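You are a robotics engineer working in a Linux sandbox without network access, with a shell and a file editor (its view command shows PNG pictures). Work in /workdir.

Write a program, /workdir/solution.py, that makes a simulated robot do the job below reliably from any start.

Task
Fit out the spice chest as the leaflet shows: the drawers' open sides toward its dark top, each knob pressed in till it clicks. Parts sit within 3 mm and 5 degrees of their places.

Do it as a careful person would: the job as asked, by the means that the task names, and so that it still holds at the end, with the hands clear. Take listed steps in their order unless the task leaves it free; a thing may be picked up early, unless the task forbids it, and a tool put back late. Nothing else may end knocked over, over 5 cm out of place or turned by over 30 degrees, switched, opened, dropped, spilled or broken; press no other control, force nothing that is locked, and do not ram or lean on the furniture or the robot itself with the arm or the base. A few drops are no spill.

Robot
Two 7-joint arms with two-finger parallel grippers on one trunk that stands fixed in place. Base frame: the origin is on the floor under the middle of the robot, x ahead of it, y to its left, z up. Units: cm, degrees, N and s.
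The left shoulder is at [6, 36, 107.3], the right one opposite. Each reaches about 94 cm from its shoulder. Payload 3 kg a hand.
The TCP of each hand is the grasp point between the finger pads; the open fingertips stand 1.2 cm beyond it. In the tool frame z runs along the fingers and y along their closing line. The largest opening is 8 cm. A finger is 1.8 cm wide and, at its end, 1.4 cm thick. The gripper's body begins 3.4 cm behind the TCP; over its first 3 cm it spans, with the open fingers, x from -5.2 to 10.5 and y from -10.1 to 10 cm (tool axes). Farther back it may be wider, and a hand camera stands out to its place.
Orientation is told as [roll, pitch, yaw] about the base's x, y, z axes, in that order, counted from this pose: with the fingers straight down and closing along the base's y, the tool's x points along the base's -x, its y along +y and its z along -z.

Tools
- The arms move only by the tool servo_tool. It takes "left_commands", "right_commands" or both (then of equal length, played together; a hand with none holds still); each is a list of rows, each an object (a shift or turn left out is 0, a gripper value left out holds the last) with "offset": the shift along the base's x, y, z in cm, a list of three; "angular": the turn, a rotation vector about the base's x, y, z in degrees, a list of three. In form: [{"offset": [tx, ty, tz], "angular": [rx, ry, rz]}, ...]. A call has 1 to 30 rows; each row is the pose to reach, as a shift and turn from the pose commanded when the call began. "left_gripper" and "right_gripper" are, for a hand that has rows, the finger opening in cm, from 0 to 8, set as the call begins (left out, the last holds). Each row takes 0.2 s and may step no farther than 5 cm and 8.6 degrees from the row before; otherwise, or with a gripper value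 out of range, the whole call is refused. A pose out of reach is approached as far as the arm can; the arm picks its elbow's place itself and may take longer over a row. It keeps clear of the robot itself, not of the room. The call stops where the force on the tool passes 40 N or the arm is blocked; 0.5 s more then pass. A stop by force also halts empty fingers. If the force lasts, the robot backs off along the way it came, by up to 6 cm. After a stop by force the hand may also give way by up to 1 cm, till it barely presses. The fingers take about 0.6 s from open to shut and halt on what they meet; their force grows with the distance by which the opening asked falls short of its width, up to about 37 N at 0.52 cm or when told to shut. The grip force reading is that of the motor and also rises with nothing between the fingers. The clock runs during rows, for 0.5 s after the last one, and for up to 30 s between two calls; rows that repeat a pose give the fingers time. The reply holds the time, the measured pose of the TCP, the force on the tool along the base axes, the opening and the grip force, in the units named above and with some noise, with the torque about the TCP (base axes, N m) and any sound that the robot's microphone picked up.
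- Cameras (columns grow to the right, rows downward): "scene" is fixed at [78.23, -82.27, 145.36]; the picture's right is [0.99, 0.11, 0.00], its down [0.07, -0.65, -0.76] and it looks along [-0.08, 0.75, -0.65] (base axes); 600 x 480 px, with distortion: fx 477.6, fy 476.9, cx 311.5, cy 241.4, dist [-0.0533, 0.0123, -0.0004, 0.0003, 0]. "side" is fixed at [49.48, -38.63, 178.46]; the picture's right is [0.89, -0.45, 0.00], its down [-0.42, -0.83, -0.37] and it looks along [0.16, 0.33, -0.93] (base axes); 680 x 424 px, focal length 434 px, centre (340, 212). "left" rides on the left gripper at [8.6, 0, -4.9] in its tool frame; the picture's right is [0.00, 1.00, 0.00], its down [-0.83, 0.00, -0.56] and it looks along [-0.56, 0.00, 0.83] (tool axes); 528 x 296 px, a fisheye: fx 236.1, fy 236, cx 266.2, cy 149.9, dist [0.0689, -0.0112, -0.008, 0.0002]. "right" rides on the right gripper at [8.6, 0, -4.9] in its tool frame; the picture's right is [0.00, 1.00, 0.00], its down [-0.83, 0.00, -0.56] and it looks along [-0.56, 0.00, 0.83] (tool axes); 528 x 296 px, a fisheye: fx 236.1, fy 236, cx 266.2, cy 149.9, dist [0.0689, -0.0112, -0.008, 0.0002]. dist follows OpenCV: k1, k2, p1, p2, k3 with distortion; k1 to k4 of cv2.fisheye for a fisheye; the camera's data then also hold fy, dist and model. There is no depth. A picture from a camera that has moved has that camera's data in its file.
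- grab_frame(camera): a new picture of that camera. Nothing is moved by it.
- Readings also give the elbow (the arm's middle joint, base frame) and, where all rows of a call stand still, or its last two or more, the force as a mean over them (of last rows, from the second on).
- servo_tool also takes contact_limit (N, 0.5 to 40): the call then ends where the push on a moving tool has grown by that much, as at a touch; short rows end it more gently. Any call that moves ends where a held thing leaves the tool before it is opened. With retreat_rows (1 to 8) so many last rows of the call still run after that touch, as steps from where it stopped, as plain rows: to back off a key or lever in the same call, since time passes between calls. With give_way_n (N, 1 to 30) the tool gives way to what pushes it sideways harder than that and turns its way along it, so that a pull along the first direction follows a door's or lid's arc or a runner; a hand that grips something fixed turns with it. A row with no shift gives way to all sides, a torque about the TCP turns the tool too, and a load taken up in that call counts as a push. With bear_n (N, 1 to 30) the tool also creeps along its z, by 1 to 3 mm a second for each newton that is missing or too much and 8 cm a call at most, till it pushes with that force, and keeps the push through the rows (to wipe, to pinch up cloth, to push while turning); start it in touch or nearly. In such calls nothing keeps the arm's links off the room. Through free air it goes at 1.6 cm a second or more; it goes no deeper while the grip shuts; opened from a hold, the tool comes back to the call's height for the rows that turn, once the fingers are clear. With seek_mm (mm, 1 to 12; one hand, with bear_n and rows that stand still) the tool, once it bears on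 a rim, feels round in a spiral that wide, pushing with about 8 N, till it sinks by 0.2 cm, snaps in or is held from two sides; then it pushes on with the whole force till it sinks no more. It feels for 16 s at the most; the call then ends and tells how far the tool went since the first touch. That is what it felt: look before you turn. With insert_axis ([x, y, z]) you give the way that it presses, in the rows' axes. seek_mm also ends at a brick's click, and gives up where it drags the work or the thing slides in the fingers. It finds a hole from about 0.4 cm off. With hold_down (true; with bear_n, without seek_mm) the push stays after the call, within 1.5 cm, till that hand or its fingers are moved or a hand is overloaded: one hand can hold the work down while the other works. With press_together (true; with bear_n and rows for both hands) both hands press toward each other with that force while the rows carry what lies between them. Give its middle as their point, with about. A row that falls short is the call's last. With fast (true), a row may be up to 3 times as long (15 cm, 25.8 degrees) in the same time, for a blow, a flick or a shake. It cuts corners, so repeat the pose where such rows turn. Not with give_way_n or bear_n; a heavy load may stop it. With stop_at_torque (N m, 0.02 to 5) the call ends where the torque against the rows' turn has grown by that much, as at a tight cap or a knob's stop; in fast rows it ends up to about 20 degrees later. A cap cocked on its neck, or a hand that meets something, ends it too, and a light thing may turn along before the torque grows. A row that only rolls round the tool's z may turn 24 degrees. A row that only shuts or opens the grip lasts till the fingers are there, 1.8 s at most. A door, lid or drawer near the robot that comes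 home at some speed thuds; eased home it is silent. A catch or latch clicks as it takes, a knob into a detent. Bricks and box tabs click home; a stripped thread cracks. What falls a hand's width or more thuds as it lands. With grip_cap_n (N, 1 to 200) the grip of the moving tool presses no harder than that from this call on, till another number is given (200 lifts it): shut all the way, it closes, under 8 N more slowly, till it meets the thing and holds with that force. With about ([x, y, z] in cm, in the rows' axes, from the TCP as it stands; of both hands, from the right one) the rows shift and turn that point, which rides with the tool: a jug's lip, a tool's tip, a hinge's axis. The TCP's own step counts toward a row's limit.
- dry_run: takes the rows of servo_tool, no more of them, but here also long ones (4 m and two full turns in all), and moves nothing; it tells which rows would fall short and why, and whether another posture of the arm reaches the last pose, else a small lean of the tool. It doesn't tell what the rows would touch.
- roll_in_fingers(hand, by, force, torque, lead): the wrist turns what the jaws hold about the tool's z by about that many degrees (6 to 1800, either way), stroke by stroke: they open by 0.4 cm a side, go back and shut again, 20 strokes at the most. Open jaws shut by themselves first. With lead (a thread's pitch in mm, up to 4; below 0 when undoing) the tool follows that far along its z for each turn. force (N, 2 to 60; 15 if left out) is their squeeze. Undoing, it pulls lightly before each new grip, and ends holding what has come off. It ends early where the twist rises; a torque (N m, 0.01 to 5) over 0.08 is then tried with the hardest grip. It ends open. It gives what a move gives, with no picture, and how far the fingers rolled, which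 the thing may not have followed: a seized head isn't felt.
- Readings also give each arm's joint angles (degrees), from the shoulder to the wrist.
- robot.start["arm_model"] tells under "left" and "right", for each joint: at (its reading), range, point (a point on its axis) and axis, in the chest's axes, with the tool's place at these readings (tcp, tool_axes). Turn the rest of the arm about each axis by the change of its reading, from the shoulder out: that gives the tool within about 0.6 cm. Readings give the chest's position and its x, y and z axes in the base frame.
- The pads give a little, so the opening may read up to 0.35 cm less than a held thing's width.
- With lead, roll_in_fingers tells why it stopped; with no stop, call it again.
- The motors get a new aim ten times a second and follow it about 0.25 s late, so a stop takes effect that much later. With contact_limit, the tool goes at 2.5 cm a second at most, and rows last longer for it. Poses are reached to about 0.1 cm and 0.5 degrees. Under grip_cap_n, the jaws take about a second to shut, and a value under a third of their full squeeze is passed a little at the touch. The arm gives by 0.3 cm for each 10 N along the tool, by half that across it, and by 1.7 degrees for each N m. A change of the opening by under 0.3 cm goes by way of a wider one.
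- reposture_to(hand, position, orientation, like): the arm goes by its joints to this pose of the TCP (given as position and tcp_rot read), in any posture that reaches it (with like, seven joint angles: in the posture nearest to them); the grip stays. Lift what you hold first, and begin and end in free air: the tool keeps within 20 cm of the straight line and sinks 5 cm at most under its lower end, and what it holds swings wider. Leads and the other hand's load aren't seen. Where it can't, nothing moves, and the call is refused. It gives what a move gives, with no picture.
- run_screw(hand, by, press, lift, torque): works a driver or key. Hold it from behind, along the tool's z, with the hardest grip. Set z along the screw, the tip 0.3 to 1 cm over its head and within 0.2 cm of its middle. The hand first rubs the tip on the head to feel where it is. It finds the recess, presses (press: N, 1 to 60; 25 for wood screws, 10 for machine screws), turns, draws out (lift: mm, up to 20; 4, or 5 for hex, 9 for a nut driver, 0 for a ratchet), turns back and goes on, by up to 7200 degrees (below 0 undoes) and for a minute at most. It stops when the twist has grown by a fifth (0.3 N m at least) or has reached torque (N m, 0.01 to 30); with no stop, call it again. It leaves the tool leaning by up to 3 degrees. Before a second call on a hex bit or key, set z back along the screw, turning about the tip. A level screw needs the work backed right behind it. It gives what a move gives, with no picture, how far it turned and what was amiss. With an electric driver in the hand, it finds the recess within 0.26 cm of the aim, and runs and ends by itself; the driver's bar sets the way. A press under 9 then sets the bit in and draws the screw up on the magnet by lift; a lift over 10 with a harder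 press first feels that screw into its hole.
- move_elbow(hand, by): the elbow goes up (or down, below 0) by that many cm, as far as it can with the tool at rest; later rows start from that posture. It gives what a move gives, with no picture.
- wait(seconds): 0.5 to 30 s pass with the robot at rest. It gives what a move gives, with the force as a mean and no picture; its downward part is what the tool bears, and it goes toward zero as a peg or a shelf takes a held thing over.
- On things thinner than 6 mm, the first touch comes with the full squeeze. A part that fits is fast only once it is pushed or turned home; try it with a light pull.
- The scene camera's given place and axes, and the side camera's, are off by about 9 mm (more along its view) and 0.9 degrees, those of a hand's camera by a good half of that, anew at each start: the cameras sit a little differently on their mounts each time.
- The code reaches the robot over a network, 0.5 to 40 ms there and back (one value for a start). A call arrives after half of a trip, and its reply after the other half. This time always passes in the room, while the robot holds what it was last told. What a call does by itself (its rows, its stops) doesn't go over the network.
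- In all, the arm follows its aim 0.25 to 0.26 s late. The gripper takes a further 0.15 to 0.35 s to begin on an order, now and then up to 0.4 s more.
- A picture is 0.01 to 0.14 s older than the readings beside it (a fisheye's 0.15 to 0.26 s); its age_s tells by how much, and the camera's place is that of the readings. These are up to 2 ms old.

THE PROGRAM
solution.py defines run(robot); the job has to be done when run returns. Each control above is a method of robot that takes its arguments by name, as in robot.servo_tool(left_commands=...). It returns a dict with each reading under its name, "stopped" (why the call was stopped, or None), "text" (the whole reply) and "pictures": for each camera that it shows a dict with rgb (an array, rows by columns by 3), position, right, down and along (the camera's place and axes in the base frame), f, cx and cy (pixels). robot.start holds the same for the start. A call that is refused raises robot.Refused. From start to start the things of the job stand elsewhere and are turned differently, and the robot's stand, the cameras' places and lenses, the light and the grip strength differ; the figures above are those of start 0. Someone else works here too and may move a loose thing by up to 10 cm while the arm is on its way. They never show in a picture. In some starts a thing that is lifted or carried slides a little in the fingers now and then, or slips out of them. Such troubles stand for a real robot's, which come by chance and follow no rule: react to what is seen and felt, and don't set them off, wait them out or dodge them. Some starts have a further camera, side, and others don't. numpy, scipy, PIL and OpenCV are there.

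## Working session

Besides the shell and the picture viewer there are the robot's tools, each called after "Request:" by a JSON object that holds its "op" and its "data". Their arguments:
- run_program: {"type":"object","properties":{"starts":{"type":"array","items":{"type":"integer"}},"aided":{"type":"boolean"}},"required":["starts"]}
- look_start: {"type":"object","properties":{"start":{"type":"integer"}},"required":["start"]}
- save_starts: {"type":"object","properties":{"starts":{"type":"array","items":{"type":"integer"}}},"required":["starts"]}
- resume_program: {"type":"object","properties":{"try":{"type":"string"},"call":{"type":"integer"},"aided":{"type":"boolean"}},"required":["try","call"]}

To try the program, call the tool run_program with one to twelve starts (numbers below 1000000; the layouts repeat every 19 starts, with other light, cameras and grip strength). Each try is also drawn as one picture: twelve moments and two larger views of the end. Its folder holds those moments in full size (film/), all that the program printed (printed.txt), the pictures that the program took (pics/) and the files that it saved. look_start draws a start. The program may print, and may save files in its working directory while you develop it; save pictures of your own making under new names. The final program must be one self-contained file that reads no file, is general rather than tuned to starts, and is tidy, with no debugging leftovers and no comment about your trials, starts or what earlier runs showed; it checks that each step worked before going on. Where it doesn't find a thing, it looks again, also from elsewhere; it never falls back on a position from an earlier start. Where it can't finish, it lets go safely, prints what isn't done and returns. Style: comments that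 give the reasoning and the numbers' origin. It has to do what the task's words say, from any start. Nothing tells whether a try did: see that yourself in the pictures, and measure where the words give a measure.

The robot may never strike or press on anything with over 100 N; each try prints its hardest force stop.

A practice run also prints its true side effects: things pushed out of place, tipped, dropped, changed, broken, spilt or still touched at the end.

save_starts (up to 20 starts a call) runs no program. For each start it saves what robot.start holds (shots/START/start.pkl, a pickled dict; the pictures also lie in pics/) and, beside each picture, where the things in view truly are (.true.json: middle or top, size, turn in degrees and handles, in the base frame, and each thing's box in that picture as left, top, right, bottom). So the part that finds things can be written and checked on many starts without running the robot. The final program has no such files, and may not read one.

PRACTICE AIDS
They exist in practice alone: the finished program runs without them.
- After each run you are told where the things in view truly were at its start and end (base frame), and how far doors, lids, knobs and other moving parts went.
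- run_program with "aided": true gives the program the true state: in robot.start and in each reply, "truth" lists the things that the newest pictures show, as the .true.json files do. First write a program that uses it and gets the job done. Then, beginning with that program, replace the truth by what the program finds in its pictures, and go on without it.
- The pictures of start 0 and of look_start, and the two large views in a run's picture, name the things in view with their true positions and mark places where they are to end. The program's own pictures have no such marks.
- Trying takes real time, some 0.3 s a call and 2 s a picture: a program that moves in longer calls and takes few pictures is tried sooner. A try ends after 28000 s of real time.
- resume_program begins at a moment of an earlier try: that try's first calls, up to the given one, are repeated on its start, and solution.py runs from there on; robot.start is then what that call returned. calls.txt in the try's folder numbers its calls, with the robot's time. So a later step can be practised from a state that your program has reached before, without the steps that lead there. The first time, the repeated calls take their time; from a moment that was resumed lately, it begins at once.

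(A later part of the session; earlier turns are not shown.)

```bash
cd /workdir && cat src/10_head.py src/20_shapes.py src/25_kit.py src/27_room.py
```

```text
"""Fit out the spice chest: two shelves, two dividers, five drawers and five knobs.

Units are cm, degrees and N.  A pose is a 4 x 4 matrix in the robot's base frame.
"""
import collections
import functools
import itertools

import cv2
import numpy as np
from scipy import ndimage
from scipy.spatial import cKDTree
from scipy.spatial.transform import Rotation

cv2.setNumThreads(1)

TABLE = 74.0  # height of the bench top
UP = np.array([0, 0, 1.0])


# ---------------------------------------------------------------------------------------------
# Poses
# ---------------------------------------------------------------------------------------------
def pose(position=(0, 0, 0), turn=(0, 0, 0)):
    """Pose from a position and a rotation vector."""
    result = np.eye(4)
    result[:3, :3] = Rotation.from_rotvec(turn, degrees=True).as_matrix()
    result[:3, 3] = position
    return result


def level_pose(x, y, z, yaw):
    return pose((x, y, z), (0, 0, yaw))


def inverse(frame):
    return np.linalg.inv(frame)


def rigid(frame):
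    """The pose with the rounding errors of many products taken out of its axes."""
    return pose(frame[:3, 3], Rotation.from_matrix(frame[:3, :3]).as_rotvec(degrees=True))


def to_world(frame, points):
    return np.asarray(points, float) @ frame[:3, :3].T + frame[:3, 3]


def to_local(frame, points):
    return (np.asarray(points, float) - frame[:3, 3]) @ frame[:3, :3]


def shifted(frames, shift):
    result = frames.copy()
    result[..., :3, 3] += shift
    return result


def turn_between(first, second):
    """Rotation vector, in base axes, that takes the first pose's axes to the second's."""
    return Rotation.from_matrix(second[:3, :3] @ first[:3, :3].T).as_rotvec(degrees=True)


def yaw_of(frame):
    return np.degrees(np.arctan2(frame[1, 0], frame[0, 0]))


def tilt_of(frame):
    return np.degrees(np.arccos(np.clip(frame[2, 2], -1, 1)))


def wrapped(angle):
    return (angle + 180) % 360 - 180


def ramp(value, low, high):
    return np.clip((value - low) / (high - low), 0, 1)


def unit(vectors):
    return vectors / (np.linalg.norm(vectors, axis=-1, keepdims=True) + 1e-12)


# ---------------------------------------------------------------------------------------------
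# Shapes.  All sizes were measured on the kit in close-up pictures.  Each shape stands on z = 0
# with its middle on the z axis; +y is the side that has to face the chest's dark top.
# ---------------------------------------------------------------------------------------------
def box(x0, x1, y0, y1, z0, z1):
    return np.sort([[x0, y0, z0], [x1, y1, z1]], axis=0).astype(float)


def depth_in(boxes, points):
    """For each point and box: how far the point lies inside it (negative: outside)."""
    points = points[:, None]
    return np.minimum(points - boxes[:, 0], boxes[:, 1] - points).min(axis=2)


class Boards:
    """A thing made of boxes.  Boxes in `darker` are of another wood, so their joints show."""

    def __init__(self, boxes, darker=(), holes=(), spacing=0.4):
        self.boxes = np.array(list(boxes) + list(darker))
        self.low, self.high = self.boxes[:, 0].min(axis=0), self.boxes[:, 1].max(axis=0)
        wood = np.array([1] * len(boxes) + [2] * len(darker))
        points, tangents = [], []
        for corners, axis in itertools.product(self.boxes, range(3)):
            across = [k for k in range(3) if k != axis]
            count = max(1, int((corners[1, axis] - corners[0, axis]) / spacing))
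            for sides in itertools.product((0, 1), repeat=2):
                line = np.zeros((count, 3))
                line[:, axis] = np.linspace(*corners[:, axis], 2 * count + 1)[1::2]
                line[:, across] = corners[sides, across]
                # Probe the four quarters round the edge: it shows unless it is buried or lies
                # in a flat face of one wood.
                quarters = []
                for signs in itertools.product((-0.01, 0.01), repeat=2):
                    probe = line.copy()
                    probe[:, across] += signs
                    quarters.append(((depth_in(self.boxes, probe) > 0) * wood).max(axis=1))
                quarters = np.array(quarters)
                filled = (quarters > 0).sum(axis=0)
                shows = (filled % 2 == 1) | ((filled == 2) & (quarters.sum(axis=0) == 3))
                points += list(line[shows])
                tangents += [np.eye(3)[axis]] * shows.sum()
        for x, y, radius in holes:
            for angle in np.radians(np.arange(0, 360, 30)):
                points.append([x + radius * np.cos(angle), y + radius * np.sin(angle), self.high[2]])
                tangents.append([-np.sin(angle), np.cos(angle), 0])
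        self.points, self.tangents = np.array(points), np.array(tangents)
        spots = []
        for (corners, kind), axis, side in itertools.product(zip(self.boxes, wood), range(3), (0, 1)):
            lines = [np.linspace(low, high, 2 * int(1 + (high - low) / 2) + 1)[1::2] for low, high in corners.T]
            lines[axis] = [corners[side, axis] + (0.01 if side else -0.01)]
            spots += [[*spot, *np.eye(3)[axis] * (2 * side - 1), kind] for spot in itertools.product(*lines)]
        self.spots = np.array(spots)[depth_in(self.boxes, np.array(spots)[:, :3]).max(axis=1) < 0]

    def faces(self, eye):
        """Points on the faces that can be seen well from `eye`, and which of them are of the darker wood."""
        spots = self.spots[(unit(eye - self.spots[:, :3]) * self.spots[:, 3:6]).sum(axis=1) > 0.25]
        spots = spots[~behind(self.boxes, eye, spots[:, :3])]
        return spots[:, :3], spots[:, 6] == 2

    def edges(self, eye):
        """Points on the edges that can be seen from `eye`, and the edges' directions there."""
        shows = ~behind(self.boxes, eye, self.points)
        return self.points[shows], self.tangents[shows]


class Turned:
    """A thing turned on a lathe, as convex pieces given by (height, radius) pairs."""

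    def __init__(self, pieces):
        angles = np.radians(np.arange(0, 360, 10))
        self.pieces = [np.array([[r * np.cos(a), r * np.sin(a), z] for z, r in piece for a in angles])
                       for piece in pieces]
        self.points = np.vstack(self.pieces)
        self.low, self.high = self.points.min(axis=0), self.points.max(axis=0)
        self.boxes = np.array([[p.min(axis=0), p.max(axis=0)] for p in self.pieces]) * [0.9, 0.9, 1]

    def faces(self, eye):
        """Points that lie well within the outline from every side.  All of it is of dark wood."""
        points = np.array([[0, 0, 0.7], [0, 0, 1.2], [0, 0, 1.8], [0, 0, 2.6]]
                          + [[x, y, 2.3] for x in (-0.4, 0.4) for y in (-0.4, 0.4)])
        return points, np.ones(len(points), bool)

    def edges(self, eye):
        """Points on the outline as seen from `eye`, and the outline's directions there."""
        ahead = unit((self.low + self.high) / 2 - eye)
        sideways = unit(np.cross(ahead, np.eye(3)[np.argmin(np.abs(ahead))]))
        axes = np.array([sideways, np.cross(ahead, sideways)]).T
        distance = np.linalg.norm(eye)

        def flat(points):
            return ((points - eye) @ axes / ((points - eye) @ ahead)[:, None] * distance).astype(np.float32)

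        hulls = [piece[cv2.convexHull(flat(piece), returnPoints=False)[:, 0]] for piece in self.pieces]
        points, tangents = [], []
        for hull in hulls:
            ring = np.vstack([hull, hull[:1]])
            way = np.r_[0, np.cumsum(np.linalg.norm(np.diff(flat(ring), axis=0), axis=1))]
            stops = np.arange(0.05, way[-1], 0.16)
            on = np.array([np.interp(stops, way, ring[:, k]) for k in range(3)]).T
            along = unit(np.diff(ring, axis=0))[np.searchsorted(way, stops) - 1]
            others = [flat(other) for other in hulls if other is not hull]
            outer = [all(cv2.pointPolygonTest(other, tuple(map(float, p)), True) < -0.04 for other in others)
                     for p in flat(on)]
            points.append(on[outer])
            tangents.append(along[outer])
        return np.vstack(points), np.vstack(tangents)


def behind(boxes, eye, points):
    """Which points one of the boxes hides from the eye.  The boxes are shaved by 0.02 so that
    they do not hide their own edges."""
    rays = points - eye
    rays = np.where(np.abs(rays) < 1e-9, 1e-9, rays)[:, None]
    first, second = (boxes[:, 0] + 0.02 - eye) / rays, (boxes[:, 1] - 0.02 - eye) / rays
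    enter, leave = np.minimum(first, second).max(axis=2), np.maximum(first, second).min(axis=2)
    return ((enter < leave) & (enter < 1) & (leave > 0)).any(axis=1)


FLOOR, RIM = 0.58, 7.58  # heights of the inside of the case's back panel and of its walls
DEPTH = 7.0  # height of every shelf, divider and drawer
SHELF_Y = 2.7  # the shelves' grooves lie this far to either side of the case's middle
REST_FLOOR = 0.7  # height of the bottom of the three slots in the rest


def case_shape():
    """The case lies on its back: 15.2 x 15.4 inside, walls 1.2 thick, a dark top and dark feet."""
    walls = [box(-8.8, 8.8, -8.9, 8.9, 0, FLOOR), box(-7.6, 7.6, -8.9, -7.7, FLOOR, RIM),
             box(-0.33, 0.33, 7.92, 8.9, FLOOR, RIM)]
    dark = [box(-9.53, 9.53, 8.9, 9.83, 0, 8.15)]
    for side in (-1, 1):
        walls += [box(side * 8.0, side * 8.8, -8.9, 8.9, FLOOR, RIM), box(side * 0.33, side * 7.6, 7.7, 8.9, FLOOR, RIM)]
        for y0, y1 in ((-8.9, -SHELF_Y - 0.43), (-SHELF_Y + 0.43, SHELF_Y - 0.43), (SHELF_Y + 0.43, 8.9)):
            walls.append(box(side * 7.6, side * 8.0, y0, y1, FLOOR, RIM))
        dark.append(box(side * 5.24, side * 8.8, -9.8, -8.9, 0, RIM))
    return Boards(walls, dark, spacing=0.6)


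def shelf_shape(grooved_sides):
    """15.9 x 0.8, with a groove 0.66 wide and 0.22 deep down the middle of the given faces."""
    web = [side * (0.18 if side in grooved_sides else 0.4) for side in (-1, 1)]
    return Boards([box(-7.95, -0.33, -0.4, 0.4, 0, DEPTH), box(0.33, 7.95, -0.4, 0.4, 0, DEPTH),
                   box(-7.95, 7.95, *web, 0, DEPTH)])


def drawer_shape(half_length):
    """A drawer stands on its back, with its red front up and its open side toward +y."""
    x, y, foot, front = half_length - 0.02, 2.23, 0.2, 5.8  # the back's edges are bevelled by `foot`
    sides = [box(side * x, side * (x - 0.48), -y, y, foot, front) for side in (-1, 1)]
    return Boards(sides + [box(-x, x, -y, -y + 0.4, foot, front), box(-x, x, -y, y, foot, 0.45)],
                  [box(-half_length, half_length, -2.26, 2.26, front, DEPTH)], holes=[(0, 0, 0.32)])


SHAPES = {
    'case': case_shape(),
    'lower shelf': shelf_shape((1,)),
    'upper shelf': shelf_shape((-1, 1)),
    'divider': Boards([box(-2.5, 2.5, -0.3, 0.3, 0, DEPTH)], spacing=0.3),
    'small drawer': drawer_shape(3.57),
    'wide drawer': drawer_shape(7.52),
    'knob': Turned([[(0, 0.3), (0.9, 0.33)], [(0.9, 0.64), (1.1, 0.63), (1.5, 0.42)],
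                    [(1.5, 0.42), (2.0, 0.91), (2.6, 0.92), (2.85, 0.65), (3.0, 0.2)]]),
    'rest': Boards([box(-6, 6, -8.5, 8.5, 0, REST_FLOOR)]
                   + [box(-6, 6, side * y0, side * y1, 0, 2.5) for side in (-1, 1) for y0, y1 in ((0.5, 5.5), (6.5, 8.5))],
                   spacing=0.6),
    'rack': Boards([box(-10.5, 10.5, -2.2, 2.2, 0, 1.9)], holes=[(4.2 * k, 0, 0.32) for k in range(-2, 3)],
                   spacing=0.6),
}
HEAD, HEAD_RADIUS, PEG = 2.3, 0.92, 0.9  # of a knob: height of its head's middle, its radius, its peg's length
LYING = 76  # degrees from upright, for a knob that lies on its head and its collar
BOARDS = ('lower shelf', 'upper shelf', 'divider')


class Thing:
    """A thing of the job, where it is believed to be."""

    def __init__(self, kind, frame):
        self.kind, self.shape, self.pose = kind, SHAPES[kind], frame
        self.centre, self.half = (self.shape.low + self.shape.high) / 2, (self.shape.high - self.shape.low) / 2
        self.radius = np.linalg.norm(self.half)
        self.host = None  # the case, once it is in there
        self.place = None  # its pose in the case, once it is on its way there
        self.signs = np.zeros(2)  # log odds that its -y and its +y face is open, or grooved
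        self.lost = False  # it is not where `pose` says, and has yet to be found
        self.home = False  # it has been felt to be all the way down in its place

    @property
    def middle(self):
        return to_world(self.pose, self.centre)

    @property
    def corners(self):
        return to_world(self.pose, list(itertools.product(*zip(self.shape.low, self.shape.high))))

    @property
    def top(self):
        """The point straight above its middle."""
        return self.middle + UP * (self.half / (np.abs(self.pose[2, :3]) + 1e-9)).min()

    @property
    def upright(self):
        return (abs(self.pose[2, 2]) if self.kind in BOARDS else self.pose[2, 2]) > 0.99

    @property
    def bounds(self):
        return np.array([[self.shape.low, self.shape.high]])

    def half_turn(self, axis):
        """A half turn about one of the axes through its middle, in its own frame."""
        return pose(self.centre) @ pose(turn=180 * np.eye(3)[axis]) @ pose(-self.centre)

    def symmetries(self):
        """The turns, in its own frame, that leave it as it was."""
        if self.kind == 'knob':
            return [level_pose(0, 0, 0, yaw) for yaw in range(0, 360, 30)]
        axes = {'lower shelf': (1,), 'upper shelf': (0, 1, 2), 'divider': (0, 1, 2)}.get(self.kind, ())
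        return [np.eye(4)] + [self.half_turn(axis) for axis in axes]

    def stances(self, rank):
        """Ways to leave it on the bench with its middle over the origin: upright, or one or two regrasps
        short of that.  The last resort is to leave it as it is turned."""
        if self.kind == 'knob':  # one that stands on its head is tipped until it rolls over
            turns = [[(0, 0, 0)], [(0, LYING, 0)], [(0, 115, 0)]]
        else:
            turns = [[(0, 0, 0)], [(0, 90, 0), (0, -90, 0)], [(90, 0, 0), (-90, 0, 0)] + [(180, 0, 0)] * ('drawer' in self.kind)]
        turns.append([turn_between(np.eye(4), self.pose)])
        frames = [pose(turn=turn) @ pose(-self.centre * [1, 1, rank > 0]) for turn in turns[rank]]
        return [shifted(frame, (TABLE - min(0, to_world(frame, self.shape.points)[:, 2].min())) * UP) for frame in frames]

    def better_stances(self):
        """All poses that are nearer to upright than its own."""
        ranks = [np.array([stance @ turn for stance in self.stances(rank) for turn in self.symmetries()]) for rank in range(3)]
        return np.vstack(ranks[:max(1, np.argmax([(frames[:, 2, :3] @ self.pose[2, :3]).max() for frames in ranks]))])

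    def bedded(self):
        """The pose in which it would lie on the bare bench, and how far it has to tip for that."""
        up, options = self.pose[2, :3], []
        for stance in self.stances(0) + self.stances(1) + self.stances(2) * (self.kind != 'knob'):
            for wanted in (stance @ self.symmetries())[:, 2, :3]:
                if self.kind == 'knob':  # it may have rolled any way about its axis
                    wanted = unit(up * [1, 1, 0]) * np.hypot(*wanted[:2]) + wanted[2] * UP
                angle = np.degrees(np.arccos(np.clip(up @ wanted, -1, 1)))
                turn = pose(np.r_[self.middle[:2], to_world(stance, self.centre)[2]], angle * unit(np.cross(self.pose[:3, :3] @ wanted, UP)))
                options.append((turn @ pose(-self.middle) @ self.pose, angle))
        return min(options, key=lambda option: option[1])

    def bed_down(self):
        """If it very nearly rests on the bench, take it that it does."""
        frame, angle = self.bedded()
        if angle < (14 if self.kind == 'knob' else 4.5) and abs(self.middle - to_world(frame, self.centre))[2] < 0.35:
            self.pose = frame

    def turn_round(self):
        """Exchange the beliefs about its two faces."""
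        self.pose, self.signs = self.pose @ self.half_turn(2), self.signs[::-1].copy()


# The leaflet's steps in their order, with the places of the parts in the case's frame.
STEPS = {'lower shelf': [pose((0, -SHELF_Y, FLOOR))],
         'upper shelf': [pose((0, SHELF_Y, FLOOR))],
         'divider': [level_pose(0, y, FLOOR, 90) for y in (0, 2 * SHELF_Y)],
         'small drawer': [pose((x, y, FLOOR)) for y in (0, 2 * SHELF_Y) for x in (-3.95, 3.95)],
         'wide drawer': [pose((0, -2 * SHELF_Y, FLOOR))]}
STEPS['knob'] = [place @ pose((0, 0, DEPTH - PEG)) for place in STEPS['small drawer'] + STEPS['wide drawer']]


def entry_of(kind):
    """How far above its seat a part meets its opening."""
    return PEG if kind == 'knob' else DEPTH


# The hand in the tool frame, from the stated spans and from pictures of it: body, the box on its
# back, camera, camera stalk, flange; then the three parts of each finger, shut.
HAND = np.array([box(-2.2, 2.2, -10.2, 10.2, -5.4, -3.4), box(-3.2, 3.2, -10.2, 10.2, -10.5, -5.4),
                 box(-5.3, -2, -2, 2, -8.5, -4.3), box(6.3, 10.8, -2, 2, -8.5, -3.3), box(2, 7, -1, 1, -10, -6),
                 box(-5.5, 5.5, -5.5, 5.5, -26, -10.5)]
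                + [box(-x, x, 0, side * y, z0, z1) for side in (-1, 1)
                   for x, y, z0, z1 in ((0.9, 1.5, -0.6, 1.2), (1.05, 2.3, -1.9, -0.6), (1.1, 3.0, -3.4, -1.9))])
FINGER_SIDE = np.repeat([0, -1, 1], [6, 3, 3])
FINGERS = FINGER_SIDE != 0
FINGERTIP = 1.2  # beyond the TCP


def hand_boxes(opening):
    """The hand's boxes for one opening, or for an array of them."""
    return HAND + np.multiply.outer(opening, FINGER_SIDE / 2)[..., None, None] * [0, 1, 0]


# ---------------------------------------------------------------------------------------------
# Room and reach.  A solid is a box in the base frame: its three axes, its middle and its half sides.
# ---------------------------------------------------------------------------------------------
def solids(boxes, frames):
    """Boxes (..., B, 2, 3) given in frames (..., 4, 4), as solids (..., B, 5, 3)."""
    axes = np.swapaxes(frames[..., :3, :3], -1, -2)
    middles = boxes.mean(axis=-2) @ axes + frames[..., None, :3, 3]
    result = np.empty(middles.shape[:-1] + (5, 3), np.float32)
    result[..., :3, :], result[..., 3, :] = axes[..., None, :, :], middles
    result[..., 4, :] = (boxes[..., 1, :] - boxes[..., 0, :]) / 2
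    return result


NOTHING = np.empty((0, 5, 3), np.float32)


def solids_of(things):
    return np.concatenate([solids(thing.shape.boxes, thing.pose) for thing in things] + [NOTHING])


def grown(shapes, margin):
    result = shapes.copy()
    result[..., 4, :] += margin
    return result


def gaps(groups, others, enough=3.0):
    """For each group of solids (N, B, 5, 3), the least gap to any of the others (M, 5, 3), by
    separating axes; negative where they overlap.  Gaps over `enough` are not worked out."""
    result = np.full(len(groups), enough)
    spans = [(np.abs(shapes[..., :3, :]) * shapes[..., 4, :, None]).sum(axis=-2) for shapes in (groups, others)]
    near = np.ones(groups.shape[:2] + (len(others),), bool)
    for k in range(3):
        near &= np.abs(groups[:, :, None, 3, k] - others[:, 3, k]) < spans[0][:, :, None, k] + spans[1][:, k] + enough
    group, member, other = np.nonzero(near)
    first, second = groups[group, member], others[other]
    turn = first[:, :3] @ second[:, :3].transpose(0, 2, 1)
    size, a, b = np.abs(turn), first[:, 4], second[:, 4]
    way = np.einsum('nij,nj->ni', first[:, :3], second[:, 3] - first[:, 3])
    gap = np.maximum((np.abs(way) - a - np.einsum('nij,nj->ni', size, b)).max(axis=1),
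                     (np.abs(np.einsum('ni,nij->nj', way, turn)) - b - np.einsum('ni,nij->nj', a, size)).max(axis=1))
    for i, j in itertools.product(range(3), repeat=2):
        (i1, i2), (j1, j2) = ((i + 1) % 3, (i + 2) % 3), ((j + 1) % 3, (j + 2) % 3)
        apart = (np.abs(way[:, i2] * turn[:, i1, j] - way[:, i1] * turn[:, i2, j]) - a[:, i1] * size[:, i2, j]
                 - a[:, i2] * size[:, i1, j] - b[:, j1] * size[:, i, j2] - b[:, j2] * size[:, i, j1])
        sine = np.hypot(turn[:, i1, j], turn[:, i2, j])
        gap = np.maximum(gap, np.where(sine > 0.05, apart / (sine + 1e-9), -np.inf))
    np.minimum.at(result, group, gap)
    return result


def block(*limits):
    return solids(box(*limits)[None], np.eye(4))


BENCH_TOP = block(45, 130, -130, 80, TABLE - 20, TABLE)
LEAFLET = block(100, 130, -130, 80, TABLE, 102)  # it leans away at the back of the bench
SHOULDER = {'left': np.array([6, 36, 107.3]), 'right': np.array([6, -36, 107.3])}
# The wrist lies 20.7 behind the TCP and 8.8 off the tool's axis, toward the shoulder, and the arm
# stretches until it is 71.9 from the shoulder.
WRIST_BACK, WRIST_OFF, STRETCH = 20.7, 8.8, 71.7
FOLDED = 42  # with the wrist nearer than this, the elbow swings back and may go out to the wall
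UPPER_ARM, FOREARM, CRANK = 32.7, 39.3, np.radians(12)  # the forearm's axis passes above the elbow joint
ROLL_MIDDLE, ROLL_RANGE = {'left': -45, 'right': 45}, 152  # the last joint's, counted from the wrist's side
MOST_LEAN = 55  # of the tool; up to here these figures agree with the arm's readings


def posture(side, tools):
    """For tool poses: the wrist's place, the last joint's turn from its middle, and the tool's lean."""
    axis = tools[..., :3, 2]
    back = tools[..., :3, 3] - WRIST_BACK * axis
    inward = SHOULDER[side] - back - [0, 0, 10]  # the forearm bends down onto the tool, not up
    inward = unit(inward - (inward * axis).sum(axis=-1, keepdims=True) * axis)
    roll = np.degrees(np.arctan2((inward * tools[..., :3, 1]).sum(axis=-1), (inward * tools[..., :3, 0]).sum(axis=-1)))
    return back + WRIST_OFF * inward, wrapped(roll - ROLL_MIDDLE[side]), np.degrees(np.arccos(np.clip(-axis[..., 2], -1, 1)))


def stretch(side, tools):
    return np.linalg.norm(posture(side, tools)[0] - SHOULDER[side], axis=-1)


def upright_stretch(side, points):
    """The stretch with the fingers straight down at these points."""
    way = np.asarray(points) - SHOULDER[side]
    return np.hypot(np.hypot(way[..., 0], way[..., 1]) - WRIST_OFF, way[..., 2] + WRIST_BACK)


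def strain(side, tools, most_lean=MOST_LEAN):
    """What tool poses cost: leaning, and nearness to the arm's limits.  Infinite beyond them."""
    wrist, roll, lean = posture(side, tools)
    length = np.linalg.norm(wrist - SHOULDER[side], axis=-1)
    cost = (lean / 25) ** 2 + ramp(length, STRETCH - 2.2, STRETCH) + ramp(np.abs(roll), ROLL_RANGE - 40, ROLL_RANGE)
    return np.where((length > STRETCH) | (length < FOLDED) | (np.abs(roll) > ROLL_RANGE) | (lean > most_lean), np.inf, cost)


def swivel_of(side, tool, elbow):
    """How far the elbow has swung about the line from the shoulder to the wrist, from its highest place."""
    line = unit(posture(side, tool)[0] - SHOULDER[side])
    level = unit(np.cross(UP, line))
    return np.arctan2(level @ (elbow - SHOULDER[side]), np.cross(line, level) @ (elbow - SHOULDER[side]))


def arm_solids(side, tools, opening, swivel=0.0):
    """Hand, wrist and forearm at tool poses (N, 4, 4), with the margins that they have to keep."""
    hand = grown(solids(hand_boxes(opening), tools), np.where(FINGERS, 0.05, 0.4)[:, None])
    axis, wrist = tools[:, :3, 2], posture(side, tools)[0]
    for _ in range(2):  # the wrist lies in the plane of the forearm and the tool's axis
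        line, length = unit(wrist - SHOULDER[side]), np.linalg.norm(wrist - SHOULDER[side], axis=1, keepdims=True)
        level = unit(np.cross(UP, line))
        angle = np.arccos(np.clip((length ** 2 + FOREARM ** 2 - UPPER_ARM ** 2) / (2 * length * FOREARM), -1, 1)) + CRANK
        forearm = np.sin(angle) * (np.cos(swivel) * np.cross(line, level) + np.sin(swivel) * level) - np.cos(angle) * line
        hinge = unit(np.cross(axis, forearm))
        wrist = tools[:, :3, 3] - WRIST_BACK * axis + WRIST_OFF * np.cross(hinge, axis)
    frames = np.tile(np.eye(4), (2, len(tools), 1, 1))
    for frame, along in zip(frames, (forearm, np.cross(hinge, axis))):
        frame[:, :3] = np.stack([along, hinge, np.cross(along, hinge), wrist], axis=2)
    inner = {'left': -1, 'right': 1}[side]  # the forearm ends in a plate on the side toward the other arm
    forearm = np.array([box(14, 44, -5.5, 5.5, -5.5, 5.5), box(-4.5, 24, 0, 12 * inner, -4.5, 4.5)])
    return np.concatenate([hand, solids(forearm, frames[0]), solids(box(-13, 4.5, -5.5, 5.5, -8, 5)[None], frames[1])], axis=1)
```

```bash
cd /workdir && cat src/30_vision.py src/40_find.py
```

```text
# ---------------------------------------------------------------------------------------------
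# Measuring: a shape's edges are laid over the hand cameras' pictures and drawn onto the edges
# found there.
# ---------------------------------------------------------------------------------------------
MOUNT_ERROR = np.array([0.5, 0.5, 1.0, 0.6, 0.6, 0.6])  # as stated for the hand cameras: most along the view
SHAKE = np.array([0.02, 0.02, 0.02, 0.03, 0.03, 0.03])  # of one picture against its readings
PIXEL_NOISE = 1.0  # neighbouring points of an edge err together, so each counts for little


class Camera:
    """What is learnt about a hand camera: how far it sits from its stated place, and the colour
    that the bench has in its pictures."""

    def __init__(self):
        self.mount, self.bench = np.zeros(6), np.zeros(3, np.float32)


class View:
    """One picture of a hand camera.  `own` and `other` are both hands' tool poses and openings."""

    def __init__(self, picture, camera, own, other):
        self.image = cv2.GaussianBlur(np.ascontiguousarray(picture['rgb']), (0, 0), 0.5)
        self.stated = np.eye(4)
        axes = np.array([picture['right'], picture['down'], picture['along']]).T
        self.stated[:3, :3] = Rotation.from_matrix(axes).as_matrix()
        self.stated[:3, 3] = picture['position']
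        self.focal = np.array([picture['f'], picture['fy']])
        self.centre = np.array([picture['cx'], picture['cy']])
        self.lens = np.r_[np.array(picture['dist'])[::-1], 1.0]
        self.camera, self.shake, self.slack = camera, np.zeros(6), SHAKE
        margin = [[-0.3, 0, -0.3], [0.3, 0, 0.3]]
        self.tool, self.fingers = own[0], hand_boxes(own[1])[FINGERS] + margin
        self.other_tool, self.other_hand = other[0], hand_boxes(other[1]) + margin
        self.update()

    def update(self):
        error = self.camera.mount + self.shake
        self.pose = self.stated @ pose(error[:3], error[3:])
        self.eye = self.pose[:3, 3]

    def pixels_of_local(self, points):
        off_axis = np.hypot(points[..., 0], points[..., 1]) + 1e-9
        angle = np.minimum(np.arctan2(off_axis, points[..., 2]), 1.5)
        scale = angle * np.polyval(self.lens, angle ** 2) / off_axis
        return points[..., :2] * scale[..., None] * self.focal + self.centre

    def pixels(self, points):
        return self.pixels_of_local(to_local(self.pose, points))

    def covers(self, points, pixels):
        """Which points lie in the picture's round field and are not hidden by a hand."""
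        height, width = self.image.shape[:2]
        inside = ((pixels > 4) & (pixels < [width - 5, height - 5])).all(axis=1)
        inside &= np.linalg.norm(pixels - self.centre, axis=1) < 0.49 * width
        low = np.flatnonzero(inside & (pixels[:, 1] > 0.6 * height))
        inside[low] = ~behind(self.fingers, to_local(self.tool, self.eye), to_local(self.tool, points[low]))
        toward = self.other_tool[:3, 3] - self.eye
        if toward @ toward < 45 ** 2:
            near = np.flatnonzero(inside & (unit(points - self.eye) @ unit(toward) > 0.75))
            inside[near] = ~behind(self.other_hand, to_local(self.other_tool, self.eye),
                                   to_local(self.other_tool, points[near]))
        return inside

    def hidden(self, points, things):
        """Which points one of the things hides."""
        result = np.zeros(len(points), bool)
        rays = unit(points - self.eye)
        for thing in things:
            toward = thing.middle - self.eye
            near = np.flatnonzero(toward @ toward - (rays @ toward) ** 2 < thing.radius ** 2)
            if len(near):
                result[near] |= behind(thing.shape.boxes, to_local(thing.pose, self.eye),
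                                       to_local(thing.pose, points[near]))
        return result

    def colours(self, pixels):
        return cv2.remap(self.image, pixels.astype(np.float32), None, cv2.INTER_LINEAR).astype(np.float32)

    def tints(self, pixels):
        """Log colours against the bench's, which takes out exposure and colour cast."""
        return np.log(self.colours(pixels) + 4) - self.camera.bench


class Trace:
    """The edge points of one thing that one view should show."""

    def __init__(self, view, thing, scene):
        self.view, self.thing = view, thing
        points, tangents = thing.shape.edges(to_local(thing.pose, view.eye))
        world = to_world(thing.pose, points)
        pixels = view.pixels(world)
        shows = view.covers(world, pixels)
        shows[shows] = ~view.hidden(world[shows], [other for other in scene if other is not thing])
        points, pixels = points[shows], pixels[shows]
        along = (view.pixels(to_world(thing.pose, points + 0.01 * tangents[shows])) - pixels) / 0.01
        normals = unit(along)[:, ::-1] * [1, -1]
        # Two parallel edges under 2.5 pixels apart blur into one, which lies at neither.
        clear = np.ones(len(points), bool)
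        if len(points):
            first, second = cKDTree(pixels).query_pairs(5, output_type='ndarray').T
            gap = np.abs(((pixels[first] - pixels[second]) * normals[first]).sum(axis=1))
            merged = (np.abs((normals[first] * normals[second]).sum(axis=1)) > 0.95) & (gap > 0.9) & (gap < 2.5)
            clear[first[merged]] = clear[second[merged]] = False
        self.points, self.normals = points[clear], normals[clear]
        self.target = self.weight = None

    def linearise(self, frame):
        """The points' pixels, and how they move across their edges with the camera, and with the
        thing as it moves along and about the axes of `frame`."""
        view, world = self.view, to_world(self.thing.pose, self.points)
        local = to_local(view.pose, world)
        pixels = view.pixels_of_local(local)
        slope = np.stack([((view.pixels_of_local(local + step) - pixels) * self.normals).sum(axis=1) / 1e-3
                          for step in np.eye(3) * 1e-3], axis=1)
        own = slope @ view.pose[:3, :3].T @ frame[:3, :3]
        by_thing = np.hstack([own, np.radians(np.cross(to_local(frame, world), own))])
        by_camera = -np.hstack([slope, np.radians(np.cross(local, slope))])
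        return pixels, by_thing, by_camera

    def contrast(self, pixels, reach):
        """Relative contrast across each edge, every half pixel from -reach to reach."""
        steps = np.arange(-reach - 0.5, reach + 0.6, 0.5)
        line = pixels[:, None] + steps[:, None] * self.normals[:, None]
        along = self.normals[:, None, ::-1] * [1, -1]
        colours = sum(self.view.colours(line + k * along) for k in (-1, 0, 1)) / 3
        change = colours[:, 2:] - colours[:, :-2]
        # A change of hue counts double: shadows and grain change only the brightness.
        shade = unit(colours[:, 1:-1] + 5)
        bright = (change * shade).sum(axis=2)
        hue = np.maximum((change ** 2).sum(axis=2) - bright ** 2, 0)
        return steps[1:-1], np.sqrt(bright ** 2 + 4 * hue) / (colours[:, 1:-1].mean(axis=2) + 25)

    def snap(self, spread):
        """Pick, for each point, the best edge of the picture within about `spread` pixels."""
        pixels = self.view.pixels(to_world(self.thing.pose, self.points))
        steps, contrast = self.contrast(pixels, np.ceil(2 * spread + 1))
        middle = contrast[:, 1:-1]
        peak = (middle >= contrast[:, :-2]) & (middle > contrast[:, 2:])
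        merit = peak * np.minimum(middle, 0.35) * np.exp(-0.5 * (steps[1:-1] / spread) ** 2)
        rows, best = np.arange(len(pixels)), merit.argmax(axis=1)
        before, at, after = (contrast[rows, best + k] for k in range(3))
        found = merit.max(axis=1) > 0
        self.offset = found * (steps[best + 1] + 0.25 * (before - after) / np.minimum(before - 2 * at + after, -1e-6))
        self.weight = found * np.clip((at - 0.05) / 0.15, 0, 1)  # grain and noise stay under 0.05
        self.target = (pixels * self.normals).sum(axis=1) + self.offset


def traces_of(things, views, scene):
    traces = [Trace(view, thing, scene) for thing in things for view in views]
    return [trace for trace in traces if len(trace.points) >= 6]


class Freedom:
    """How far a fit may move a thing: standard errors along and about the axes of a frame."""

    def __init__(self, thing, frame, spread):
        self.thing, self.spread = thing, np.maximum(spread, 1e-3)
        self.anchor, self.local = frame.copy(), inverse(thing.pose) @ frame

    @property
    def frame(self):
        return self.thing.pose @ self.local

    def moved(self):
        change = inverse(self.anchor) @ self.frame
        return np.r_[change[:3, 3], turn_between(np.eye(4), change)]

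    def move(self, step):
        self.thing.pose = rigid(self.frame @ pose(step[:3], step[3:]) @ inverse(self.local))


def sliding(thing, shift=3.0, turn=20.0):
    return Freedom(thing, pose(thing.middle), [shift, shift, 0, 0, 0, turn])


def tumbling(thing, shift=1.0, turn=10.0):
    return Freedom(thing, pose(thing.middle), [shift] * 3 + [turn] * 3)


def adjust(traces, freedoms, tolerance, calibrate):
    """Robust least squares on the snapped traces.  With `calibrate`, the cameras' mounts are
    fitted as well."""
    views = list({trace.view for trace in traces})
    cameras = list({view.camera for view in views}) if calibrate else []
    freedom_of = {freedom.thing: freedom for freedom in freedoms}
    columns = {item: 6 * k + np.arange(6) for k, item in enumerate(list(freedom_of) + views + cameras)}
    sigma = np.concatenate([freedom.spread for freedom in freedoms] + [view.slack for view in views]
                           + [MOUNT_ERROR] * len(cameras))
    for _ in range(3):
        state = np.concatenate([freedom.moved() for freedom in freedoms] + [view.shake for view in views]
                               + [camera.mount for camera in cameras])
        normal, pull = np.diag(sigma ** -2.0), -state / sigma ** 2
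        for trace in traces:
            pixels, by_thing, by_camera = trace.linearise(freedom_of[trace.thing].frame)
            miss = trace.target - (pixels * trace.normals).sum(axis=1)
            weight = trace.weight / (1 + (miss / tolerance) ** 2) / PIXEL_NOISE ** 2
            index, slopes = [columns[trace.thing], columns[trace.view]], [by_thing, by_camera]
            if calibrate:
                index, slopes = index + [columns[trace.view.camera]], slopes + [by_camera]
            index, slopes = np.concatenate(index), np.hstack(slopes)
            normal[np.ix_(index, index)] += slopes.T @ (slopes * weight[:, None])
            pull[index] += slopes.T @ (miss * weight)
        step = np.linalg.solve(normal, pull)
        for freedom in freedoms:
            freedom.move(step[columns[freedom.thing]])
        for camera in cameras:
            camera.mount += step[columns[camera]]
        for view in views:
            view.shake += step[columns[view]]
            view.update()


def fit(freedoms, views, scene, spreads=(3, 2, 1.2, 1.0), calibrate=False):
    """Draw things onto the edges found within ever fewer pixels."""
    for spread in spreads:
        traces = traces_of([freedom.thing for freedom in freedoms], views, scene)
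        for trace in traces:
            trace.snap(spread)
        if traces:
            adjust(traces, freedoms, 0.4 * spread, calibrate)


def support(thing, views, scene):
    """The share of the thing's expected edge points that the views show, and their number."""
    traces = traces_of([thing], views, scene)
    for trace in traces:
        trace.snap(1.2)
    count = sum(len(trace.points) for trace in traces)
    found = sum((trace.weight * (np.abs(trace.offset) < 0.9)).sum() for trace in traces)
    return found / max(count, 1), count


def align(freedom, views, scene, spans, steps=6):
    """Try shifts and turns of up to `spans`, and keep the one that puts most edge points on
    contrast.  Unlike fit(), this is not caught by a neighbouring edge."""
    axes = np.flatnonzero(spans)
    spans = np.array(spans)[axes]
    trials = np.array(list(itertools.product(np.linspace(-1, 1, 2 * steps + 1), repeat=len(axes))), np.float32)
    nearness = 1 - 0.06 * np.linalg.norm(trials, axis=1)  # of two equal matches, take the nearer
    trials, score = trials * spans.astype(np.float32), np.full(len(trials), 1e-3)
    for trace in traces_of([freedom.thing], views, scene):
        keep = slice(None, None, 1 + len(trace.points) // 150)
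        trace.points, trace.normals = trace.points[keep], trace.normals[keep]
        pixels, by_thing, _ = trace.linearise(freedom.frame)
        slopes = by_thing[:, axes].astype(np.float32)
        offsets, contrast = trace.contrast(pixels, int(min(40, (np.abs(slopes) @ spans).max() + 2)))
        grid = np.median(np.abs(slopes * spans / steps).max(axis=1))  # pixels from one trial to the next
        contrast = ndimage.gaussian_filter1d(np.clip(contrast - 0.04, 0, 0.3), max(1.0, 0.8 * grid), axis=1)
        index = np.clip(np.rint(2 * (slopes @ trials.T - offsets[0])).astype(np.int32), 0, len(offsets) - 1)
        score += np.take_along_axis(contrast, index, axis=1).sum(axis=0)
    step = np.zeros(6)
    step[axes] = trials[(score * nearness).argmax()]
    freedom.move(step)


# ---------------------------------------------------------------------------------------------
# Finding things
# ---------------------------------------------------------------------------------------------
BENCH = np.array([[52.0, -58.0], [100.0, 58.0]])  # the part of the bench within the arms' reach
CELL = 0.2  # of the level slices; about two pixels of a camera 25 cm away


def woodiness(tint):
    """The bench is blue; red over blue is at least 0.5 higher on every wood of the kit."""
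    return ramp(tint[..., 0] - tint[..., 2], 0.12, 0.35)


def redness(tint):
    """Red over green is about 0.48 on the drawer fronts and 0.26 on the pale wood."""
    return woodiness(tint) * ramp(tint[..., 0] - tint[..., 1], 0.3, 0.42)


def darkness(tint):
    """The knobs and the case's top are the only wood that is darker than the bench."""
    return woodiness(tint) * ramp(-tint.mean(axis=-1), -0.15, 0.15)


def learn_bench(views):
    """Most of the bench is bare, so its colour is that of the bluer half of what is seen on it."""
    grid = np.array([[x, y, TABLE] for x in range(56, 94) for y in range(-54, 54)], float)
    for camera in {view.camera for view in views}:
        colours = []
        for view in views:
            if view.camera is camera:
                pixels = view.pixels(grid)
                colours.append(np.log(view.colours(pixels[None])[0] + 4)[view.covers(grid, pixels)])
        colours = np.vstack(colours)
        warmth = colours[:, 0] - colours[:, 2]
        camera.bench = np.median(colours[warmth < np.median(warmth)], axis=0)


class Slice:
    """The views laid over each other in a level plane.  Only what lies in that plane agrees."""

    def __init__(self, views, region, height):
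        self.low, self.height = region[0], height
        axes = [np.arange(low, high, CELL) for low, high in region.T]
        self.grid = np.dstack(np.meshgrid(*axes, [height], indexing='ij')).astype(np.float32)
        shape = self.grid.shape[:2]
        total, self.wood, self.dark = np.full(shape, 0.05), np.zeros(shape), np.zeros(shape)
        self.edges = np.zeros(shape, np.complex64)  # strength, and twice the direction of the normal
        for view in views:
            start, end = (np.clip((view.eye[:2] + side * 36 - self.low) // CELL, 0, shape).astype(int) for side in (-1, 1))
            if (end - start).min() < 3:
                continue
            window = np.s_[start[0]:end[0], start[1]:end[1]]
            points = self.grid[window]
            pixels = view.pixels(points)
            weight = view.covers(points.reshape(-1, 3), pixels.reshape(-1, 2)).reshape(points.shape[:2])
            weight = weight / (1 + (np.linalg.norm(points - view.eye, axis=2) / 32) ** 6)
            tint = view.tints(pixels)
            shade = tint.mean(axis=2, keepdims=True)
            channels = np.dstack([shade, 1.5 * (tint - shade)])
            slope = cv2.Sobel(channels, -1, 0, 1, scale=0.25) + 1j * cv2.Sobel(channels, -1, 1, 0, scale=0.25)
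            doubled = (slope ** 2).sum(axis=2)
            size = np.abs(doubled) + 1e-9
            self.edges[window] += weight * ramp(np.sqrt(size), 0.05, 0.25) * doubled / size
            self.wood[window] += weight * woodiness(tint)
            self.dark[window] += weight * darkness(tint)
            total[window] += weight
        self.edges, self.wood, self.dark = self.edges / total, self.wood / total, self.dark / total
        self.seen = total

    def inside(self, things, margin):
        """The cells over or within those of the things that reach up to this plane."""
        mask = np.zeros(self.wood.shape, np.uint8)
        for thing in things:
            if thing.corners[:, 2].max() > self.height - 0.5:
                cells = np.rint((thing.corners[:, :2] - self.low) / CELL).astype(np.int32)
                cv2.fillConvexPoly(mask, cv2.convexHull(cells[:, ::-1].copy()), 1)
        size = 2 * int(margin / CELL) + 1
        return cv2.dilate(mask, np.ones((size, size), np.uint8)) > 0

    def rectangles(self, half, known, count, stride=1, edge_weight=1.0):
        """The best places for a wooden rectangle with these half sides, as level poses."""
        taken = self.inside(known, 0.3)
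        pad = int((np.hypot(*half) + 1.5) / CELL)
        edges, wood = np.pad(self.edges * ~taken, pad), np.pad(self.wood, pad)
        free = (self.wood > 0.75) & ~taken & (self.seen > 0.3)
        cells = np.argwhere(free[::stride, ::stride]) * stride
        if not len(cells):
            return []
        index = (cells + pad) @ [wood.shape[1], 1]
        along = np.linspace(-0.85, 0.85, 8)
        normals = np.repeat([[1, 0], [-1, 0], [0, 1], [0, -1]], len(along), axis=0)
        outline = (normals + np.abs(normals[:, ::-1]) * np.tile(along, 4)[:, None]) * half
        share = np.sqrt(np.abs(normals[:, ::-1]) @ half)  # long sides count for more, but not for all
        share /= share.sum()
        step = min(7.5, np.degrees(1.5 * stride * CELL / max(half)))
        best, best_yaw = np.full(len(cells), -1.0), np.zeros(len(cells))
        for yaw in np.arange(0, 180, step):
            turn = level_pose(0, 0, 0, yaw)[:2, :2]

            def sample(field, points):
                return field.ravel()[index[:, None] + np.rint(points @ turn.T / CELL).astype(int) @ [wood.shape[1], 1]]

            directions = (normals @ turn.T @ [1, 1j]) ** 2
            score = edge_weight * (sample(edges, outline) @ (share * directions.conj())).real
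            score += (sample(wood, outline - normals * np.minimum(half, 0.5)) - 0.6 * sample(wood, outline + 0.6 * normals)) @ share
            better = score > best
            best[better], best_yaw[better] = score[better], yaw
        found = []
        while len(found) < count and best.max() > 0:
            top = best.argmax()
            found.append(level_pose(*self.grid[tuple(cells[top])], best_yaw[top]))
            best[np.linalg.norm(cells - cells[top], axis=1) * CELL < max(2.0, min(half))] = -1
        return found


def bench_edges(views):
    """The x of the bench's front edge and the y of its left end: where bare blue ends."""
    plane = Slice(views, np.array([[44.0, -30.0], [90.0, 78.0]]), TABLE)
    bare = (plane.wood < 0.3) & (plane.seen > 0.1)
    return plane.grid[bare.mean(axis=1) > 0.15, 0, 0].min(), plane.grid[0, bare.mean(axis=0) > 0.15, 1].max()


def views_of(place, views, within=42):
    return [view for view in views if np.linalg.norm(view.eye - place) < within]


def around(place, distance):
    return np.clip([place[:2] - distance, place[:2] + distance], BENCH[0] - 2, BENCH[1] + 2)


def paint(thing, views, scene):
    """The share of the thing's faces that have the right colour in the views."""
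    good = count = 0
    for view in views:
        points, darker = thing.shape.faces(to_local(thing.pose, view.eye))
        points = to_world(thing.pose, points)
        pixels = view.pixels(points)
        shows = view.covers(points, pixels)
        shows[shows] = ~view.hidden(points[shows], [other for other in scene if other is not thing])
        if shows.any():
            tint = view.tints(pixels[None, shows])[0]
            if thing.kind == 'knob':
                match = darkness(tint)
            elif 'drawer' in thing.kind:  # inside a drawer the pale wood looks reddish too
                match = np.where(darker[shows], redness(tint), woodiness(tint) - 0.5 * redness(tint))
            else:
                match = woodiness(tint)
            good, count = good + match.sum(), count + shows.sum()
    return good / max(count, 1)


def rating(thing, views, scene):
    """How well the views bear out a thing, from 0 to 1.  Few points prove little."""
    share, count = support(thing, views, scene)
    return share * count / (count + 8) * paint(thing, views, scene)


# Ratings under which a thing is not believed.  The pale boards' edges show poorly against each other.
BELIEVED = {'case': 0.45, 'lower shelf': 0.4, 'upper shelf': 0.4, 'divider': 0.38, 'small drawer': 0.5,
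            'wide drawer': 0.5, 'knob': 0.5, 'rest': 0.45, 'rack': 0.55}
CERTAIN = 0.8  # no need to look further


def set_mount(views, mount):
    for view in views:
        view.camera.mount[:], view.shake[:] = mount, 0
        view.update()


def calibrate(frame, views, mount):
    """First correction of a camera's mount, which may be off by more than a wall's thickness: the case
    is lined up in each of its pictures by itself, then the mount is set so that these agree.
    Returns the support that the case then has, its pose and the mount."""
    set_mount(views, mount)
    case, traces = Thing('case', frame), []
    for view in views:
        align(sliding(case), [view], [], (1.8, 1.8, 0, 0, 0, 4), steps=8)
        fit([sliding(case)], [view], [], (2,))
        for trace in traces_of([case], [view], []):
            trace.snap(1.5)
            traces.append(trace)
        case.pose = frame
    for tolerance in (8, 4, 2):
        adjust(traces, [sliding(case)], tolerance, True)
    fit([sliding(case)], views, [], (3, 3, 2, 1.2, 1.0), calibrate=True)
    return support(case, views, [])[0], case.pose, views[0].camera.mount.copy()


def case_guesses(views, region):
    """Places where the case may be, each with its four ways round."""
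    for rim in Slice(views, region, TABLE + RIM).rectangles(np.array([9.0, 9.0]), [], 3, stride=2, edge_weight=0.3):
        yield [rim @ level_pose(0, 0, -RIM, 90 * quarter) for quarter in range(4)]


def calibrate_on_case(views):
    """The case is found first, as it is large enough to show before the cameras are corrected.  Placed
    and turned rightly, it has a support of 0.75 and more; any other way round, under 0.65.  Returns its pose."""
    for frames in list(case_guesses(views, BENCH)):
        best = []
        for camera in dict.fromkeys(view.camera for view in views):
            own = [view for view in views if view.camera is camera]
            near, trials = sorted(own, key=lambda view: np.linalg.norm(view.eye - frames[0][:3, 3]))[:4], []
            for depth in (0, 1.3, -1.3, 2.3, -2.3):  # the error along the view is the hardest to get hold of
                trials += [calibrate(frame, near, [0, 0, depth, 0, 0, 0]) for frame in frames]
                share, frame, mount = max(trials, key=lambda trial: trial[0])
                if share > 0.72:
                    break
            set_mount(own, mount)
            best.append((share, frame))
        share, frame = max(best, key=lambda trial: trial[0])
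        if share > 0.55:
            return frame
    return None


def upright_guesses(kind, views, region, known, count):
    """Poses in which a boxy thing might stand as it was laid out.  Like all guesses, each is a list of
    the ways round that fill the same space."""
    shape, ground = SHAPES[kind], TABLE + REST_FLOOR * (kind in BOARDS)
    plane = Slice(views, region, ground + shape.high[2])
    return [[shifted(top, -shape.high[2] * UP)]
            for top in plane.rectangles(shape.high[:2], [] if kind == 'rest' else known, count + 4)]


def knob_guesses(views, region, known, count, anywhere):
    """Poses in which a knob might stand or lie on the bench, or else lean any way on anything."""
    heights = np.arange(HEAD_RADIUS, 11, 0.7) if anywhere else (HEAD_RADIUS, HEAD)
    planes = [Slice(views, region, TABLE + height) for height in heights]
    blobs = np.array([(cv2.GaussianBlur(plane.dark, (0, 0), 0.4 / CELL) - 0.7 * cv2.GaussianBlur(plane.dark, (0, 0), 1.6 / CELL))
                      * (~plane.inside(known, 0.5) & (plane.seen > 0.3)) for plane in planes])
    peaks = np.argwhere((blobs == ndimage.maximum_filter(blobs, (1 + 2 * anywhere, 9, 9))) & (blobs > 0.1))
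    guesses = []
    for level, *cell in sorted(map(tuple, peaks), key=lambda peak: -blobs[peak])[:2 * count + 10]:
        tips = (0, 38, LYING, 115, 180) if anywhere else (0,) if level else (LYING, 180)
        guesses.append([level_pose(*planes[level].grid[tuple(cell)], yaw) @ pose(turn=(0, tip, 0)) @ pose((0, 0, -HEAD))
                        for tip in tips for yaw in range(0, 360 if tip % 180 else 1, 30)])
    return guesses


def rated(kind, guesses, views, known, freedom):
    """Fit the best way round of each guess.  Returns pairs of a rating and a thing."""
    results = []
    for frames in guesses:
        things = [Thing(kind, frame) for frame in frames]
        near = views_of(things[0].middle, views)
        if len(things) > 1:
            things = sorted(things, key=lambda thing: -paint(thing, near, known))[:4 if kind == 'knob' else 1]
        for thing in things:
            fit([freedom(thing, 0.7)], near, known, (2.5, 2, 1.2, 1.0))
            results.append((rating(thing, near, known), thing))
    return results


def overlaps(thing, others):
    """Whether a thing would be in the same place as another, or in the bench or the leaflet."""
    return gaps(solids_of([thing])[None], np.concatenate([solids_of(others), BENCH_TOP, LEAFLET])).min() < -0.5


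def face_sign(thing, side, view, scene):
    """Log odds, from one view, that this face of a drawer is open, or that of a shelf grooved.
    Strips across the face are compared in the middle and at the ends."""
    square = side * unit(to_local(thing.pose, view.eye) - thing.centre)[1]
    drawer, length = 'drawer' in thing.kind, thing.half[0]
    across = [0.27 - length, 1 - length, 0, length - 1, length - 0.27] if drawer else [-0.9, -0.2, 0, 0.2, 0.9]
    heights = np.arange(3, 5.3, 0.4) if drawer else np.arange(0.5, DEPTH)
    points = to_world(thing.pose, [[x, side * thing.half[1], z] for z in heights for x in across])
    pixels = view.pixels(points)
    shows = view.covers(points, pixels) & ~view.hidden(points, [other for other in scene if other is not thing])
    tint = view.tints(pixels.reshape(-1, 5, 2))[shows.reshape(-1, 5).all(axis=1)]
    if square < 0.3 or len(tint) < 3:
        return 0.0
    shade = tint.mean(axis=2)
    if drawer:
        # Inside is darker and warmer than the walls' ends: by 0.55 and more where it is seen
        # squarely, against under 0.3 on the closed face.
        look = tint[..., 0] - tint[..., 2] - 0.5 * shade
        return np.clip((np.median(look[:, 1:4]) - np.median(look[:, [0, 4]]) - 0.3) / 0.07, -3 * ramp(square, 0.35, 0.65), 3)
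    # A groove differs in brightness from its flanks by 0.2 and more, plain wood by under 0.03.
    flanks = shade[:, [0, 4]]
    stripe = np.abs(shade[:, 1:4] - flanks.mean(axis=1, keepdims=True)).max(axis=1) - np.ptp(flanks, axis=1) / 2
    return np.clip((np.median(stripe) - 0.07) / 0.025, -3, 3)


def read_faces(thing, views, scene):
    thing.signs += [sum(face_sign(thing, side, view, scene) for view in views_of(thing.middle, views))
                    for side in (-1, 1)]
```

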